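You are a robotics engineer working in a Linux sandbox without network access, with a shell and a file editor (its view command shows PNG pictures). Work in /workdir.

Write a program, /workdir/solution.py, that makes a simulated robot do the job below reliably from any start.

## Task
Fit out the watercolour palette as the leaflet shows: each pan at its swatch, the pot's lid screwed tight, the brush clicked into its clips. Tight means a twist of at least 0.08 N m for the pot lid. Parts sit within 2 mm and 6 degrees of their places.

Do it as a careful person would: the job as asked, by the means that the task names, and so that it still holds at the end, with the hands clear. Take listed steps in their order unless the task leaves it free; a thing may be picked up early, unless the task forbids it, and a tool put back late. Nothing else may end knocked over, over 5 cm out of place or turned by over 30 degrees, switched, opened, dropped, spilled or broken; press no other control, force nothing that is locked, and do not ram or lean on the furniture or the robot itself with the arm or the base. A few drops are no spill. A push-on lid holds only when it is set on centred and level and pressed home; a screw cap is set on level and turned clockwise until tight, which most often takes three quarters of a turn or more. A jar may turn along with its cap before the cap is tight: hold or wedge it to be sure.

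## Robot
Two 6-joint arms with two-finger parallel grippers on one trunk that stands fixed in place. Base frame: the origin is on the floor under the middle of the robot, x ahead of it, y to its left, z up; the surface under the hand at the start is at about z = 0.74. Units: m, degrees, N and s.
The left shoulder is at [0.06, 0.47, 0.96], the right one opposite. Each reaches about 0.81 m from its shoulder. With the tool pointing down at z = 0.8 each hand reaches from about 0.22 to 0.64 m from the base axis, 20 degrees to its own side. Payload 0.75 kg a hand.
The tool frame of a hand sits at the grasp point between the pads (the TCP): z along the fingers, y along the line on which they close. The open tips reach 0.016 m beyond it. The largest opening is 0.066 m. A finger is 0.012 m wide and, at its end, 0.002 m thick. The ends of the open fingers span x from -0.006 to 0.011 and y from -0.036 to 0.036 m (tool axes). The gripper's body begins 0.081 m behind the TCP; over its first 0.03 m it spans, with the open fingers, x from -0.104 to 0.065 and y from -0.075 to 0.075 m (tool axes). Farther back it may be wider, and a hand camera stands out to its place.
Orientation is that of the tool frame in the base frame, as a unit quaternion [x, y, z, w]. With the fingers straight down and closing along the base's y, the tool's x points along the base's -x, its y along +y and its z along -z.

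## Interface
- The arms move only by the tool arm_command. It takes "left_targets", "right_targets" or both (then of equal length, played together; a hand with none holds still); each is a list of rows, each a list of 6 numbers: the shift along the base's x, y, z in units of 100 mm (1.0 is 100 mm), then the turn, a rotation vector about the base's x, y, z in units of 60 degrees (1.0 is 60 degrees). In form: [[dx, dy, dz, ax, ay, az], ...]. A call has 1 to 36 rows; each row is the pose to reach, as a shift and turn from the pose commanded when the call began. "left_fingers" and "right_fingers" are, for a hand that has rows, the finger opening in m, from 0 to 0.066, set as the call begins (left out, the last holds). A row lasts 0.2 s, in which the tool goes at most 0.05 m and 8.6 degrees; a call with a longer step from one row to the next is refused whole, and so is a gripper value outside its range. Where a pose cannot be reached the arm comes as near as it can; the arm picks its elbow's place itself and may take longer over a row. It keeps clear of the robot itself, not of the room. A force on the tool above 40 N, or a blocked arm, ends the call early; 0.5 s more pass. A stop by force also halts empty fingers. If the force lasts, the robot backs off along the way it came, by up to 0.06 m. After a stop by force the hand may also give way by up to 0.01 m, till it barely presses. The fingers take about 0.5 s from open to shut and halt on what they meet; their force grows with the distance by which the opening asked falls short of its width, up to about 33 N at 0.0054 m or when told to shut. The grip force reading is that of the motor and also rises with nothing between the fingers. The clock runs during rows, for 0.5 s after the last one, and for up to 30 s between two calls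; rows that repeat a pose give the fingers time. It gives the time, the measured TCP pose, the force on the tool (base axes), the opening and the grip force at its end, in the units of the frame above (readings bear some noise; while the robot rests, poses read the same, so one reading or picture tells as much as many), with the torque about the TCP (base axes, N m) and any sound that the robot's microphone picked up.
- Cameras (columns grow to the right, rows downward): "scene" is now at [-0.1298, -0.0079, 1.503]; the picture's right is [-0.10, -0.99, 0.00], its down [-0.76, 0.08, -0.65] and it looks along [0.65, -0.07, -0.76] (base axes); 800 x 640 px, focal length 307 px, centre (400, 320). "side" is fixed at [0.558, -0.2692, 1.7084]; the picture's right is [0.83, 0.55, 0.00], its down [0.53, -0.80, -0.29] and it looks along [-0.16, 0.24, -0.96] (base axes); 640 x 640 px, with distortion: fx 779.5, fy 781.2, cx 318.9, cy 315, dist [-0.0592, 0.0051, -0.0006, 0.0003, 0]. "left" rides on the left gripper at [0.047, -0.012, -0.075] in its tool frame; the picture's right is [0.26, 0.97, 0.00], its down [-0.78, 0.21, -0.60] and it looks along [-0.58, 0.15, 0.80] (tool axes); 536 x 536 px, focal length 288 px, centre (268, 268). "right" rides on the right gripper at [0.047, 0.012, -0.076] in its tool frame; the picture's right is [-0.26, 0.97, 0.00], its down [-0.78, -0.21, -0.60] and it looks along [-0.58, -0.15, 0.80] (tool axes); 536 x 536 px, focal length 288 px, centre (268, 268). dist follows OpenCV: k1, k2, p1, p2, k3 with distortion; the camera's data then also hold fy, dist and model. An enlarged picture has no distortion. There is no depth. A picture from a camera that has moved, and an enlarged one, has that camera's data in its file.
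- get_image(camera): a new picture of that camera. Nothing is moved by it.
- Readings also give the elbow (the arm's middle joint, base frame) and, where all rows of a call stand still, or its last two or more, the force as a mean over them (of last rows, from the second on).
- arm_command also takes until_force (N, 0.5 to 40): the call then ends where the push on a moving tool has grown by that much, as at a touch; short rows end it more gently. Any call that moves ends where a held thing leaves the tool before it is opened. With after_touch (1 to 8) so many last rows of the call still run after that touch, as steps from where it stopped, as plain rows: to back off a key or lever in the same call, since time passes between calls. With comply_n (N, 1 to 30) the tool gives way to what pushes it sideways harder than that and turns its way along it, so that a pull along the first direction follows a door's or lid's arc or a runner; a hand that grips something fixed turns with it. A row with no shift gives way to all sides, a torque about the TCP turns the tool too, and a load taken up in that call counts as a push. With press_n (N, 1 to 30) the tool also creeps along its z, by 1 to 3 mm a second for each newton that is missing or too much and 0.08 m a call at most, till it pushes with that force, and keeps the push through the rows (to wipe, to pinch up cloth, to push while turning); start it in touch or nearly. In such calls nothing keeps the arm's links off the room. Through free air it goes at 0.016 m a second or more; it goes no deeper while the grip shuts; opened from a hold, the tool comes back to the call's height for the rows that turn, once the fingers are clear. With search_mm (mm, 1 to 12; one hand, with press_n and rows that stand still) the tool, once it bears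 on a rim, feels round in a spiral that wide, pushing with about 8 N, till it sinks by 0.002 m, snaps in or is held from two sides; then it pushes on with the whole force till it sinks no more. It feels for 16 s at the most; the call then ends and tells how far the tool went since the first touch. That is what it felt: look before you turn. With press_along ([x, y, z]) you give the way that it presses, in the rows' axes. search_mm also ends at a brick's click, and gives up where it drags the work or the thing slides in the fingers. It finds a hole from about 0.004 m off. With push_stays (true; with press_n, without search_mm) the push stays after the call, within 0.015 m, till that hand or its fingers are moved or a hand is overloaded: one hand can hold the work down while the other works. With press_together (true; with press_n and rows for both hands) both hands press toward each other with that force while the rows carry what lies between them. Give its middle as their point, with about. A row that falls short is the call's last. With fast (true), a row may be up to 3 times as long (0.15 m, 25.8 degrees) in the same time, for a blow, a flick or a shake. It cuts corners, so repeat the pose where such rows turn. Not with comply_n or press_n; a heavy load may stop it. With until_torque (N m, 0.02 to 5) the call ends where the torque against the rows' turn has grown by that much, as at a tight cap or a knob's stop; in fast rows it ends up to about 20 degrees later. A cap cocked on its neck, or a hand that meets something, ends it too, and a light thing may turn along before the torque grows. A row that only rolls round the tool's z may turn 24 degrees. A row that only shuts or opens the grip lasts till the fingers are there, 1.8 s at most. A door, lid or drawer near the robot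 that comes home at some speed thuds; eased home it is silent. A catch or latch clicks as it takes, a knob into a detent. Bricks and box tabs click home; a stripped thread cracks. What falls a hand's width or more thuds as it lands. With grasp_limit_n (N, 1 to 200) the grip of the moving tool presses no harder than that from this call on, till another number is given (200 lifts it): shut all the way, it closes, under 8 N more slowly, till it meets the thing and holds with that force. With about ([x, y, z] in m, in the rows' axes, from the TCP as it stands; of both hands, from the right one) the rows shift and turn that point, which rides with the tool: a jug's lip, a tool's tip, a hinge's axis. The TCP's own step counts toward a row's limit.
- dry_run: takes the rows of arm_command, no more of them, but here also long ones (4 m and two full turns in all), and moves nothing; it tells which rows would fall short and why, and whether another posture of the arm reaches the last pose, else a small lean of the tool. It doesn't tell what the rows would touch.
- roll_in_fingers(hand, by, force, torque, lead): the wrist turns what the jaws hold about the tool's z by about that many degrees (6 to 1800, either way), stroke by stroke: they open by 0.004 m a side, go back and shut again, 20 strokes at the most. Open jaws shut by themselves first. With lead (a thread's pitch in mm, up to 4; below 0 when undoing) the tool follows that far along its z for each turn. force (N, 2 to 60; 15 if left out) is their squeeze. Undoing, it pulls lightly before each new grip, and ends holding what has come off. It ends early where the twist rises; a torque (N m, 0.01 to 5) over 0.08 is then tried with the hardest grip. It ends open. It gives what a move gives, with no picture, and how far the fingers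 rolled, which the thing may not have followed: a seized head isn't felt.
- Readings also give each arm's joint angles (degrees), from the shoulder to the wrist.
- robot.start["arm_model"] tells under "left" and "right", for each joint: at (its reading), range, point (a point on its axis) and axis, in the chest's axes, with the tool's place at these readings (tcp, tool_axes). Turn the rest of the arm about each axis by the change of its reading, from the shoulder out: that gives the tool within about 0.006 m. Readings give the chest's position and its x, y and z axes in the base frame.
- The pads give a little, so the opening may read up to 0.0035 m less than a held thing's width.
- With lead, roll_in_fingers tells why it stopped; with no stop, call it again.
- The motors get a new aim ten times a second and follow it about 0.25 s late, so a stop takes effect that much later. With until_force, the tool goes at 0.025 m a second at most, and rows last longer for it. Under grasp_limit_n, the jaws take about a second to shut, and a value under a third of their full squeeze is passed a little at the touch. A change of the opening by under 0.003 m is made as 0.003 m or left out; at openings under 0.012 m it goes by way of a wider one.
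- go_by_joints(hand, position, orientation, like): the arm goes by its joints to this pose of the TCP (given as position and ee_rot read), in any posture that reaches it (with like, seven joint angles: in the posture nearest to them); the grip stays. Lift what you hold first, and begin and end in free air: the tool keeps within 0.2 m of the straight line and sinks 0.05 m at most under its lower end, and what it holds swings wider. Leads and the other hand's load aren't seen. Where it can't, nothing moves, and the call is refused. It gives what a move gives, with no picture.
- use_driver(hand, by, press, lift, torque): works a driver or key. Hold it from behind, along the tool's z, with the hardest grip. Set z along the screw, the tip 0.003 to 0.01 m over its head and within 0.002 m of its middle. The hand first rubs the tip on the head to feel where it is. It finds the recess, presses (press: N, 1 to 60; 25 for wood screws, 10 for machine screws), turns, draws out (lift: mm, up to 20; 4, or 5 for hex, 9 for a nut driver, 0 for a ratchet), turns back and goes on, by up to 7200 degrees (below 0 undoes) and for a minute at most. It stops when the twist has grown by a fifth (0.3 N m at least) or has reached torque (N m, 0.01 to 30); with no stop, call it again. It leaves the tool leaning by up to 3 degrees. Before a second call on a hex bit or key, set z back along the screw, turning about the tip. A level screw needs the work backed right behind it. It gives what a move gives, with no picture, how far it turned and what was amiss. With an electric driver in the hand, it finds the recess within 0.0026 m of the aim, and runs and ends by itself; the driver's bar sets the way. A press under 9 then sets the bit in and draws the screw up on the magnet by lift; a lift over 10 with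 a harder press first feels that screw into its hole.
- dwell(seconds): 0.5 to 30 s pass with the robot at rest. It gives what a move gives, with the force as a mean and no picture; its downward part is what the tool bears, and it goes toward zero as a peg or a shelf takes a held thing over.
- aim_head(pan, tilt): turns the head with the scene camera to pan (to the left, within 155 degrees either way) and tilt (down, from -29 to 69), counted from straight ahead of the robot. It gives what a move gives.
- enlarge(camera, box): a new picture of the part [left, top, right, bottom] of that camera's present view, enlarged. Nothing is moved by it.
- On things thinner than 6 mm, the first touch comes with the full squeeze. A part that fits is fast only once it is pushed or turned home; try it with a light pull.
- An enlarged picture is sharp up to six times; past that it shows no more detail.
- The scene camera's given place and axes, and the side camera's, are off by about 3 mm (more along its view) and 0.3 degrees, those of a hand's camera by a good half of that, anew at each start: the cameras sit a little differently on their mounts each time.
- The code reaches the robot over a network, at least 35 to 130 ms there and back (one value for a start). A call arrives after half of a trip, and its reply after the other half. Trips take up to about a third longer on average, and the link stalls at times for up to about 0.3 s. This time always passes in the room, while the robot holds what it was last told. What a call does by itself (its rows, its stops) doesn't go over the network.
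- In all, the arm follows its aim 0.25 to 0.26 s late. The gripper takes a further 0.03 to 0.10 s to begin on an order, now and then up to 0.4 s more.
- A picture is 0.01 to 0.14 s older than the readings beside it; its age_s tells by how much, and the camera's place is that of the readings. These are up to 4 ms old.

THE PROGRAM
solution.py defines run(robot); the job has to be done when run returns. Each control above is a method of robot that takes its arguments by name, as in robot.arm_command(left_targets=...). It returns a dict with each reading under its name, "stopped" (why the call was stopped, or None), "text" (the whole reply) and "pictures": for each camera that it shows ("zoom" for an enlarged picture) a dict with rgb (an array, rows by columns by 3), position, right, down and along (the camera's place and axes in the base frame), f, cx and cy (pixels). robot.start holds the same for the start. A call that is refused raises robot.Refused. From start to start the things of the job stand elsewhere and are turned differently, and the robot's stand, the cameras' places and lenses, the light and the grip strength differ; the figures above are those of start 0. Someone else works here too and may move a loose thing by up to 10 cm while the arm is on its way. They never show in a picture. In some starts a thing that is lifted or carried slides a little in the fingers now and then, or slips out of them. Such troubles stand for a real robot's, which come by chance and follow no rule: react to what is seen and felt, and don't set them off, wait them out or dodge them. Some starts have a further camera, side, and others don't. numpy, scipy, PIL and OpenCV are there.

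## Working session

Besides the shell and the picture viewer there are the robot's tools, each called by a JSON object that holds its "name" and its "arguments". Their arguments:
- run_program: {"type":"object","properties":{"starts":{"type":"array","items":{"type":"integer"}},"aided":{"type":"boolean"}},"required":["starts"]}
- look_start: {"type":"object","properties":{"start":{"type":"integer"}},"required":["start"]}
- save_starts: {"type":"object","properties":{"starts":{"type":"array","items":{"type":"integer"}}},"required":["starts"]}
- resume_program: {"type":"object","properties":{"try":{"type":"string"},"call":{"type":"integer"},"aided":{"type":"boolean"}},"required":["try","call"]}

Start 0 reads:
time: 0.0
left_position: [0.3291, 0.1273, 1.0026]
left_ee_rot: [0.002, 1.0, 0.007, -0.005]
left_wrist_force: [0.2, -1.3, 0.4]
left_ft_torque: [0.04, 0.0, -0.01]
left_finger_gap: 0.0659
left_grip_force: 0.1
left_joint angles: [51.9, 16.1, 0.0, 79.5, 0.0, 85.3, 51.6]
left_elbow: [0.147, 0.359, 1.2319]
right_position: [0.3752, -0.1807, 1.001]
right_ee_rot: [-0.002, 1.0, -0.005, -0.006]
right_wrist_force: [0.4, -0.2, 0.3]
right_ft_torque: [0.02, -0.03, -0.01]
right_finger_gap: 0.0659
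right_grip_force: 0.0
right_joint angles: [42.5, 14.6, 0.0, 82.0, 0.1, 84.4, 42.2]
right_elbow: [0.158, -0.3801, 1.2351]
chest position: [0.0001, 0.0, 0.9599]
chest axes: [[1.0, -0.0002, 0.0], [0.0002, 1.0, 0.0], [0.0, 0.0, 1.0]]
head pan, tilt: [-5.9, 49.4]
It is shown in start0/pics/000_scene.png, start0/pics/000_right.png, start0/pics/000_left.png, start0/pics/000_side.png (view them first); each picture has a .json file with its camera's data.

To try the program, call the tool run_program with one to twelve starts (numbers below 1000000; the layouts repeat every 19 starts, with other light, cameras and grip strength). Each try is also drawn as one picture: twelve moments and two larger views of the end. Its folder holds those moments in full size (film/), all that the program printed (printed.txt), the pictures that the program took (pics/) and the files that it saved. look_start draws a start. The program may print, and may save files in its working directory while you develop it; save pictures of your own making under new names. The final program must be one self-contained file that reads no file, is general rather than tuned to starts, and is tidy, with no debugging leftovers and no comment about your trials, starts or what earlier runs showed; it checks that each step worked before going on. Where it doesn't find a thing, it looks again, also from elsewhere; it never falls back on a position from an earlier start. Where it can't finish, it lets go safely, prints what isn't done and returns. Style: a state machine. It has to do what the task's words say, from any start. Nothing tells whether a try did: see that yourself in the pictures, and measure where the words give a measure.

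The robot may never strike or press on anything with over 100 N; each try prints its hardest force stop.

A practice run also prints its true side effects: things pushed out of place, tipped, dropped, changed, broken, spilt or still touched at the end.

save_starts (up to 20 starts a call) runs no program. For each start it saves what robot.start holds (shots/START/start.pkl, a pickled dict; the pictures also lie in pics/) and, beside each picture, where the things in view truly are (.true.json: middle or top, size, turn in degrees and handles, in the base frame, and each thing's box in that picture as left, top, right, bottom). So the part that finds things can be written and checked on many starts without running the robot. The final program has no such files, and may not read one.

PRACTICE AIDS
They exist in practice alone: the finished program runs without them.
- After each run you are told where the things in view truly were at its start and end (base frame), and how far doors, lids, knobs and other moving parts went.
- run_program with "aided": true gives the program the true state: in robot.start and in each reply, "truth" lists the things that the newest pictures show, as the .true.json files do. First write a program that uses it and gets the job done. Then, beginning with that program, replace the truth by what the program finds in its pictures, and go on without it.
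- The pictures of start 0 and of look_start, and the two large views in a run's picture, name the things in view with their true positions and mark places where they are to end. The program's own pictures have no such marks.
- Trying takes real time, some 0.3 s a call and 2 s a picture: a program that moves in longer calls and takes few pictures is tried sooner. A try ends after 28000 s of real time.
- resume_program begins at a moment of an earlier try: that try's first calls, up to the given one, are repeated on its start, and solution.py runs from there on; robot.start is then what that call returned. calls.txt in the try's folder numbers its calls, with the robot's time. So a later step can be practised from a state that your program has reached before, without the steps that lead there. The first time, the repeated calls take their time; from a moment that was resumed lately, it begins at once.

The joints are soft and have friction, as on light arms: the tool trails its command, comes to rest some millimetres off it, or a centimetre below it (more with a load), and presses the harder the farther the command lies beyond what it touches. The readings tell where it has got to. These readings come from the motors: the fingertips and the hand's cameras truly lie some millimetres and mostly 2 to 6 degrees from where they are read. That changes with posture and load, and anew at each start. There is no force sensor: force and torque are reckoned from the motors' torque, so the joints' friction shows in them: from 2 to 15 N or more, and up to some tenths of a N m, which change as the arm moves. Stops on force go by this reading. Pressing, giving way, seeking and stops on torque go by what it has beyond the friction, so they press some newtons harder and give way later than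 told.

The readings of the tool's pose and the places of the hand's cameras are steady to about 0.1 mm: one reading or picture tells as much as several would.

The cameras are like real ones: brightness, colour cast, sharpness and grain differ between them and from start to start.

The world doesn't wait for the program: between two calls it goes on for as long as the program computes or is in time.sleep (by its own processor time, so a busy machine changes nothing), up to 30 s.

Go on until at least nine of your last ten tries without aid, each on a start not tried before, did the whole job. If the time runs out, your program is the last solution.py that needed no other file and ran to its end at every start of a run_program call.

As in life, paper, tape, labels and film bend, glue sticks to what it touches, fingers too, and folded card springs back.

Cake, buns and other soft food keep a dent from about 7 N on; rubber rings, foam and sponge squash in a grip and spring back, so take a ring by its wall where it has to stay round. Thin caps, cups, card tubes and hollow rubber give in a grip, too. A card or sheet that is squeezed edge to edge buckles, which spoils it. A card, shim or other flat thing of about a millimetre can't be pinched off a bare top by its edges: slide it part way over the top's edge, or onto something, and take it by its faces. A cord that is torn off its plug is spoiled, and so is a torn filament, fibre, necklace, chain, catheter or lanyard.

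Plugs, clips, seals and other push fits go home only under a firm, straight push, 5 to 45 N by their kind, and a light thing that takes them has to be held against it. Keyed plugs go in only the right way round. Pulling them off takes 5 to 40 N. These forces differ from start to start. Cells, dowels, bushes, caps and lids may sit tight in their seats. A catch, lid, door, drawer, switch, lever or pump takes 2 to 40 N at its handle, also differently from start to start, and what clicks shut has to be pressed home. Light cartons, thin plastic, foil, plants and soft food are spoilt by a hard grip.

```bash
cd /workdir; ls -laR . | head -50; cat start0/pics/*.json; nproc; free -g; python3 -c "import cv2, scipy, numpy; print(cv2.__version__, scipy.__version__, numpy.__version__)"; pip list 2>/dev/null
```

```text
.:
total 16
drwxr-xr-x  4 agent agent 4096 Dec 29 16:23 .
drwxr-xr-x 22 root  root  4096 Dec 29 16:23 ..
drwxr-xr-x  2 agent agent 4096 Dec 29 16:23 pics
drwxr-xr-x  3 agent agent 4096 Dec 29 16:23 start0

./pics:
total 8
drwxr-xr-x 2 agent agent 4096 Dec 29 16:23 .
drwxr-xr-x 4 agent agent 4096 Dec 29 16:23 ..

./start0:
total 12
drwxr-xr-x 3 agent agent 4096 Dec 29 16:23 .
drwxr-xr-x 4 agent agent 4096 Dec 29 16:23 ..
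drwxr-xr-x 2 agent agent 4096 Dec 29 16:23 pics

./start0/pics:
total 2252
drwxr-xr-x 2 agent agent   4096 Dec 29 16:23 .
drwxr-xr-x 3 agent agent   4096 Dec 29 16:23 ..
-rw-r--r-- 1 agent agent    197 Jan  1  1970 000_left.json
-rw-r--r-- 1 agent agent 416256 Jan  1  1970 000_left.png
-rw-r--r-- 1 agent agent    197 Jan  1  1970 000_right.json
-rw-r--r-- 1 agent agent 452161 Jan  1  1970 000_right.png
-rw-r--r-- 1 agent agent    198 Jan  1  1970 000_scene.json
-rw-r--r-- 1 agent agent 710380 Jan  1  1970 000_scene.png
-rw-r--r-- 1 agent agent    276 Jan  1  1970 000_side.json
-rw-r--r-- 1 agent agent 692245 Jan  1  1970 000_side.png
{"position": [0.2822, 0.1142, 1.0788], "right": [-0.2513, 0.9678, 0.0149], "down": [0.7828, 0.1941, 0.5914], "along": [0.5694, 0.1603, -0.8063], "f": 287.7, "cx": 268.0, "cy": 268.0, "age_s": 0.02}{"position": [0.3283, -0.167, 1.077], "right": [0.2534, 0.9673, -0.014], "down": [0.784, -0.1968, 0.5888], "along": [0.5668, -0.1602, -0.8081], "f": 287.7, "cx": 268.0, "cy": 268.0, "age_s": 0.049}{"position": [-0.1298, -0.0079, 1.503], "right": [-0.1026, -0.9947, 0.0], "down": [-0.755, 0.0778, -0.6511], "along": [0.6477, -0.0668, -0.759], "f": 306.7, "cx": 400.0, "cy": 320.0, "age_s": 0.032}{"position": [0.558, -0.2692, 1.7084], "right": [0.8335, 0.5525, 0.0], "down": [0.5283, -0.7971, -0.2923], "along": [-0.1615, 0.2436, -0.9563], "f": 779.5, "cx": 318.9, "cy": 315.0, "fy": 781.2, "dist": [-0.0592, 0.0051, -0.0006, 0.0003, 0], "model": "radial", "age_s": 0.071}2
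               total        used        free      shared  buff/cache   available
Mem:               3           0           3           0           0           3
Swap:              0           0           0
4.12.0 1.16.1 2.3.5
```

View /workdir/start0/pics/000_scene.png

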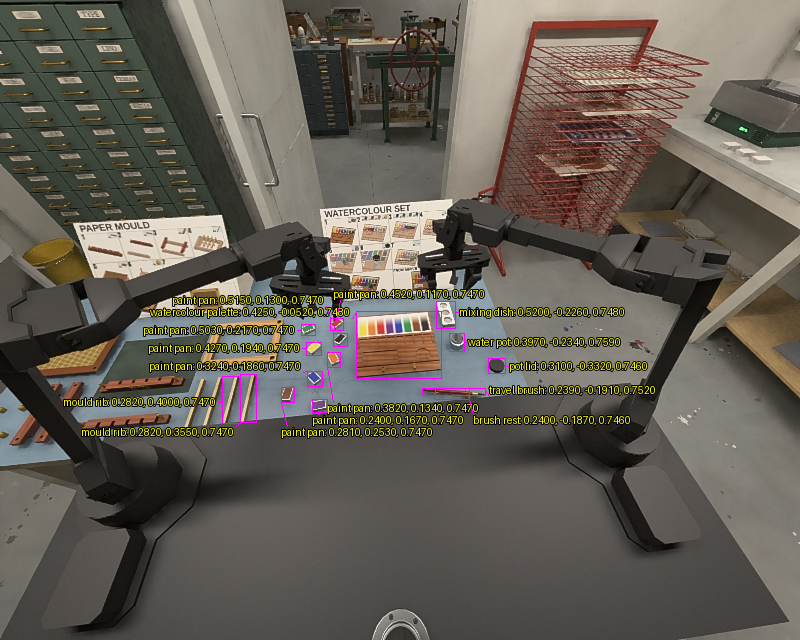

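View /workdir/start0/pics/000_side.png

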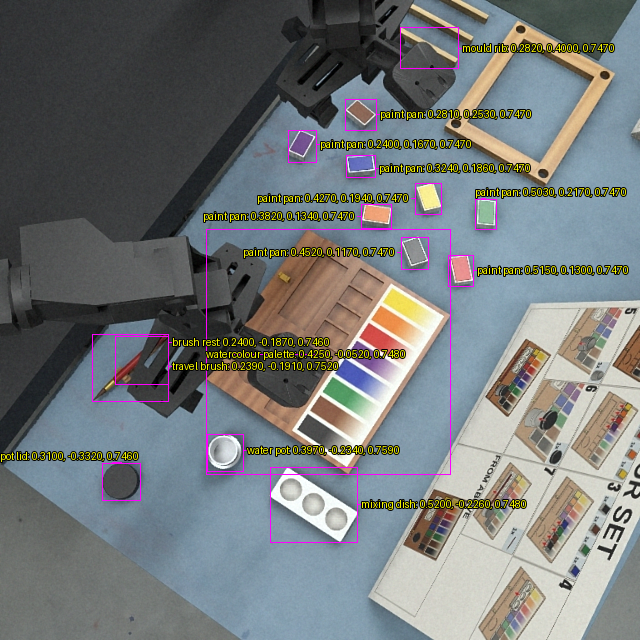

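View /workdir/start0/pics/000_left.png

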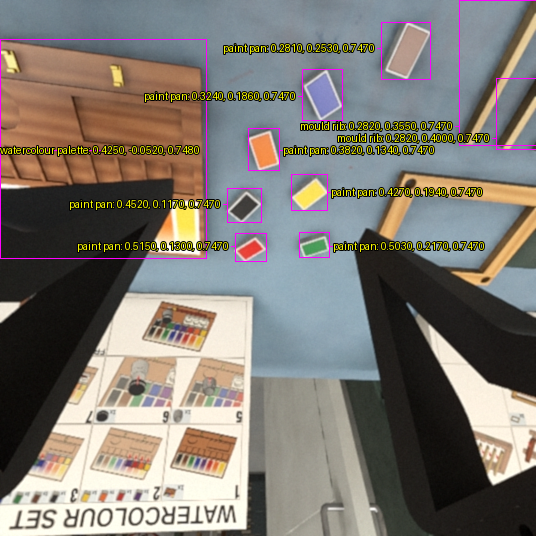

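View /workdir/start0/pics/000_right.png

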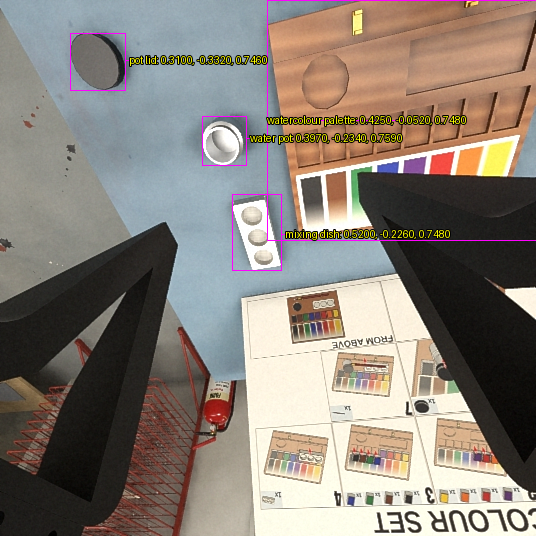

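{"name": "save_starts", "arguments": {"starts": [0,1,2,3,4,5,6,7,8,9,10,11,12,13,14,15,16,17,18]}}

```text
shots/0: start.pkl, pics/000_scene.true.json, pics/000_right.true.json, pics/000_left.true.json, pics/000_side.true.json
shots/1: start.pkl, pics/000_scene.true.json, pics/000_right.true.json, pics/000_left.true.json, pics/000_side.true.json
shots/2: start.pkl, pics/000_scene.true.json, pics/000_right.true.json, pics/000_left.true.json, pics/000_side.true.json
shots/3: start.pkl, pics/000_scene.true.json, pics/000_right.true.json, pics/000_left.true.json, pics/000_side.true.json
shots/4: start.pkl, pics/000_scene.true.json, pics/000_right.true.json, pics/000_left.true.json, pics/000_side.true.json
shots/5: start.pkl, pics/000_scene.true.json, pics/000_right.true.json, pics/000_left.true.json, pics/000_side.true.json
shots/6: start.pkl, pics/000_scene.true.json, pics/000_right.true.json, pics/000_left.true.json, pics/000_side.true.json
shots/7: start.pkl, pics/000_scene.true.json, pics/000_right.true.json, pics/000_left.true.json, pics/000_side.true.json
shots/8: start.pkl, pics/000_scene.true.json, pics/000_right.true.json, pics/000_left.true.json, pics/000_side.true.json
shots/9: start.pkl, pics/000_scene.true.json, pics/000_right.true.json, pics/000_left.true.json, pics/000_side.true.json
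shots/10: start.pkl, pics/000_scene.true.json, pics/000_right.true.json, pics/000_left.true.json, pics/000_side.true.json
shots/11: start.pkl, pics/000_scene.true.json, pics/000_right.true.json, pics/000_left.true.json, pics/000_side.true.json
shots/12: start.pkl, pics/000_scene.true.json, pics/000_right.true.json, pics/000_left.true.json, pics/000_side.true.json
shots/13: start.pkl, pics/000_scene.true.json, pics/000_right.true.json, pics/000_left.true.json, pics/000_side.true.json
shots/14: start.pkl, pics/000_scene.true.json, pics/000_right.true.json, pics/000_left.true.json, pics/000_side.true.json
shots/15: start.pkl, pics/000_scene.true.json, pics/000_right.true.json, pics/000_left.true.json, pics/000_side.true.json
shots/16: start.pkl, pics/000_scene.true.json, pics/000_right.true.json, pics/000_left.true.json, pics/000_side.true.json
shots/17: start.pkl, pics/000_scene.true.json, pics/000_right.true.json, pics/000_left.true.json, pics/000_side.true.json
shots/18: start.pkl, pics/000_scene.true.json, pics/000_right.true.json, pics/000_left.true.json, pics/000_side.true.json
```

```bash
cd /workdir; ls -la shots/0 shots/0/pics; cat shots/0/pics/000_scene.true.json; python3 -c "
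import pickle
d=pickle.load(open('shots/0/start.pkl','rb'))
for k,v in d.items():
    if k=='pictures':
        for c,p in v.items(): print(c,{a:(b if a!='rgb' else b.shape) for a,b in p.items()})
    else: print(k,':',v)
"
```

```text
shots/0:
total 4404
drwxr-xr-x  3 agent agent    4096 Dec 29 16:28 .
drwxr-xr-x 21 agent agent    4096 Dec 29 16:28 ..
drwxr-xr-x  2 agent agent    4096 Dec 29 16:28 pics
-rw-r--r--  1 agent agent 4493807 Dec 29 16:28 start.pkl

shots/0/pics:
total 2288
drwxr-xr-x 2 agent agent   4096 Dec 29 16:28 .
drwxr-xr-x 3 agent agent   4096 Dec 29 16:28 ..
-rw-r--r-- 1 agent agent    197 Jan  1  1970 000_left.json
-rw-r--r-- 1 agent agent 417256 Jan  1  1970 000_left.png
-rw-r--r-- 1 agent agent   2574 Jan  1  1970 000_left.true.json
-rw-r--r-- 1 agent agent    197 Jan  1  1970 000_right.json
-rw-r--r-- 1 agent agent 469988 Jan  1  1970 000_right.png
-rw-r--r-- 1 agent agent   2404 Jan  1  1970 000_right.true.json
-rw-r--r-- 1 agent agent    198 Jan  1  1970 000_scene.json
-rw-r--r-- 1 agent agent 705592 Jan  1  1970 000_scene.png
-rw-r--r-- 1 agent agent   2757 Jan  1  1970 000_scene.true.json
-rw-r--r-- 1 agent agent    276 Jan  1  1970 000_side.json
-rw-r--r-- 1 agent agent 702291 Jan  1  1970 000_side.png
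-rw-r--r-- 1 agent agent   2724 Jan  1  1970 000_side.true.json
{"time_s": 0.0, "things": [{"name": "watercolour palette", "centre": [0.425, -0.052, 0.748], "size": [0.24, 0.22, 0.017], "yaw": -90.0, "tilt": 0, "foot_top_z": [0.74, 0.757], "box": [356, 311, 441, 378]}, {"name": "paint pan", "centre": [0.427, 0.194, 0.747], "size": [0.024, 0.036, 0.014], "yaw": -132.0, "tilt": 0, "foot_top_z": [0.74, 0.754], "box": [306, 342, 321, 355]}, {"name": "paint pan", "centre": [0.382, 0.134, 0.747], "size": [0.024, 0.036, 0.014], "yaw": -66.0, "tilt": 0, "foot_top_z": [0.74, 0.754], "box": [327, 352, 340, 367]}, {"name": "paint pan", "centre": [0.515, 0.13, 0.747], "size": [0.024, 0.036, 0.014], "yaw": 42.0, "tilt": 0, "foot_top_z": [0.74, 0.754], "box": [330, 318, 343, 330]}, {"name": "paint pan", "centre": [0.24, 0.167, 0.747], "size": [0.024, 0.036, 0.014], "yaw": -173.0, "tilt": 0, "foot_top_z": [0.74, 0.754], "box": [312, 399, 327, 412]}, {"name": "paint pan", "centre": [0.324, 0.186, 0.747], "size": [0.024, 0.036, 0.014], "yaw": 129.0, "tilt": 0, "foot_top_z": [0.74, 0.754], "box": [307, 371, 322, 386]}, {"name": "paint pan", "centre": [0.503, 0.217, 0.747], "size": [0.024, 0.036, 0.014], "yaw": -152.0, "tilt": 0, "foot_top_z": [0.74, 0.754], "box": [301, 324, 315, 335]}, {"name": "paint pan", "centre": [0.281, 0.253, 0.747], "size": [0.024, 0.036, 0.014], "yaw": -100.0, "tilt": 0, "foot_top_z": [0.74, 0.754], "box": [281, 387, 294, 402]}, {"name": "paint pan", "centre": [0.452, 0.117, 0.747], "size": [0.024, 0.036, 0.014], "yaw": 52.0, "tilt": 0, "foot_top_z": [0.74, 0.754], "box": [333, 333, 347, 346]}, {"name": "mixing dish", "centre": [0.52, -0.226, 0.748], "size": [0.1, 0.04, 0.016], "yaw": 1.0, "tilt": 0, "foot_top_z": [0.74, 0.756], "box": [436, 301, 455, 328]}, {"name":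 "water pot", "centre": [0.397, -0.234, 0.759], "size": [0.041, 0.041, 0.039], "yaw": -22.0, "tilt": 0, "foot_top_z": [0.74, 0.779], "box": [449, 333, 464, 351]}, {"name": "pot lid", "centre": [0.31, -0.332, 0.746], "size": [0.043, 0.043, 0.013], "yaw": 164.0, "tilt": 0, "foot_top_z": [0.74, 0.753], "box": [488, 358, 505, 373]}, {"name": "travel brush", "centre": [0.239, -0.191, 0.752], "size": [0.168, 0.009, 0.009], "yaw": -101.0, "tilt": 5, "foot_top_z": [0.748, 0.757], "box": [422, 388, 485, 395]}, {"name": "brush rest", "centre": [0.24, -0.187, 0.746], "size": [0.09, 0.022, 0.013], "yaw": -101.0, "tilt": 0, "foot_top_z": [0.74, 0.753], "box": [435, 388, 469, 399]}, {"name": "mould rib", "centre": [0.282, 0.355, 0.747], "size": [0.008, 0.137, 0.014], "yaw": -90.0, "tilt": 0, "foot_top_z": [0.74, 0.754], "box": [240, 374, 256, 422]}, {"name": "mould rib", "centre": [0.282, 0.4, 0.747], "size": [0.008, 0.137, 0.014], "yaw": -90.0, "tilt": 0, "foot_top_z": [0.74, 0.754], "box": [222, 376, 240, 423]}]}stopped : None
text : time: 0.0
left_position: [0.3291, 0.1273, 1.0026]
left_ee_rot: [0.002, 1.0, 0.007, -0.005]
left_wrist_force: [0.2, -1.3, 0.4]
left_ft_torque: [0.04, 0.0, -0.01]
left_finger_gap: 0.0659
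left_grip_force: 0.1
left_joint angles: [51.9, 16.1, 0.0, 79.5, 0.0, 85.3, 51.6]
left_elbow: [0.147, 0.359, 1.2319]
right_position: [0.3752, -0.1807, 1.001]
right_ee_rot: [-0.002, 1.0, -0.005, -0.006]
right_wrist_force: [0.4, -0.2, 0.3]
right_ft_torque: [0.02, -0.03, -0.01]
right_finger_gap: 0.0659
right_grip_force: 0.0
right_joint angles: [42.5, 14.6, 0.0, 82.0, 0.1, 84.4, 42.2]
right_elbow: [0.158, -0.3801, 1.2351]
chest position: [0.0001, 0.0, 0.9599]
chest axes: [[1.0, -0.0002, 0.0], [0.0002, 1.0, 0.0], [0.0, 0.0, 1.0]]
head pan, tilt: [-5.9, 49.4]
time : 0.0
left_position : [0.3291, 0.1273, 1.0026]
left_ee_rot : [0.002, 1.0, 0.007, -0.005]
left_wrist_force : [0.2, -1.3, 0.4]
left_ft_torque : [0.04, 0.0, -0.01]
left_finger_gap : 0.0659
left_grip_force : 0.1
left_joint angles : [51.9, 16.1, 0.0, 79.5, 0.0, 85.3, 51.6]
left_elbow : [0.147, 0.359, 1.2319]
right_position : [0.3752, -0.1807, 1.001]
right_ee_rot : [-0.002, 1.0, -0.005, -0.006]
right_wrist_force : [0.4, -0.2, 0.3]
right_ft_torque : [0.02, -0.03, -0.01]
right_finger_gap : 0.0659
right_grip_force : 0.0
right_joint angles : [42.5, 14.6, 0.0, 82.0, 0.1, 84.4, 42.2]
right_elbow : [0.158, -0.3801, 1.2351]
chest position : [0.0001, 0.0, 0.9599]
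chest axes : [[1.0, -0.0002, 0.0], [0.0002, 1.0, 0.0], [0.0, 0.0, 1.0]]
head pan, tilt : [-5.9, 49.4]
scene {'position': array([-0.1298, -0.0079,  1.503 ]), 'right': array([-0.1026, -0.9947,  0.    ]), 'down': array([-0.755 ,  0.0778, -0.6511]), 'along': array([ 0.6477, -0.0668, -0.759 ]), 'f': 306.7, 'cx': 400.0, 'cy': 320.0, 'age_s': 0.032, 'rgb': (640, 800, 3)}
right {'position': array([ 0.3283, -0.167 ,  1.077 ]), 'right': array([ 0.2534,  0.9673, -0.014 ]), 'down': array([ 0.784 , -0.1968,  0.5888]), 'along': array([ 0.5668, -0.1602, -0.8081]), 'f': 287.7, 'cx': 268.0, 'cy': 268.0, 'age_s': 0.049, 'rgb': (536, 536, 3)}
left {'position': array([0.2822, 0.1142, 1.0788]), 'right': array([-0.2513,  0.9678,  0.0149]), 'down': array([0.7828, 0.1941, 0.5914]), 'along': array([ 0.5694,  0.1603, -0.8063]), 'f': 287.7, 'cx': 268.0, 'cy': 268.0, 'age_s': 0.02, 'rgb': (536, 536, 3)}
side {'position': array([ 0.558 , -0.2692,  1.7084]), 'right': array([0.8335, 0.5525, 0.    ]), 'down': array([ 0.5283, -0.7971, -0.2923]), 'along': array([-0.1615,  0.2436, -0.9563]), 'f': 779.5, 'cx': 318.9, 'cy': 315.0, 'fy': 781.2, 'dist': array([-0.0592,  0.0051, -0.0006,  0.0003,  0.    ]), 'model': 'radial', 'age_s': 0.071, 'rgb': (640, 640, 3)}
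arm_model : {'left': {'at': [51.86, 16.13, 0.0, 79.51, 0.02, 85.34, 51.61], 'range': [[-175.0, 175.0], [-104.0, 70.0], [0.0, 0.0], [2.0, 178.0], [-175.0, 175.0], [-105.0, 126.0], [-175.0, 175.0]], 'point': [[0.06, 0.47, -0.048], [0.06, 0.47, 0.0], [0.06, 0.47, 0.0], [0.1468, 0.3595, 0.2716], [0.2697, 0.2029, 0.252], [0.3312, 0.1247, 0.2422], [0.3301, 0.1261, 0.1374]], 'axis': [[0.0, 0.0, -1.0], [0.7865, 0.6176, 0.0], [0.0, 0.0, 0.0], [0.7865, 0.6176, 0.0], [-0.6147, 0.7827, 0.0982], [0.7864, 0.6177, -0.0004], [0.0109, -0.0132, 0.9999]], 'slides': [False, False, False, False, False, False, False], 'tcp': [0.3291, 0.1273, 0.0425], 'tool_axes': [[-0.9999, 0.0034, 0.0101], [0.0035, 0.9999, 0.0132], [-0.0101, 0.0132, -0.9999]]}, 'right': {'at': [42.51, 14.59, 0.0, 82.01, 0.1, 84.38, 42.24], 'range': [[-175.0, 175.0], [-104.0, 70.0], [0.0, 0.0], [2.0, 178.0], [-175.0, 175.0], [-105.0, 126.0], [-175.0, 175.0]], 'point': [[0.06, -0.47, -0.0481], [0.06, -0.47, 0.0], [0.06, -0.47, 0.0], [0.1582, -0.38, 0.2753], [0.3046, -0.2457, 0.2523], [0.3779, -0.1786, 0.2408], [0.3764, -0.1797, 0.1361]], 'axis': [[0.0, 0.0, 1.0], [-0.6757, 0.7371, 0.0], [0.0, 0.0, 0.0], [-0.6757, 0.7371, 0.0], [0.7323, 0.6713, -0.1149], [-0.6756, 0.7373, 0.0018], [-0.0138, -0.0103, -0.9999]], 'slides': [False, False, False, False, False, False, False], 'tcp': [0.3752, -0.1807, 0.0411], 'tool_axes': [[-0.9999, -0.0037, 0.0131], [-0.0038, 0.9999, -0.0102], [-0.013, -0.0103, -0.9999]]}}
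```

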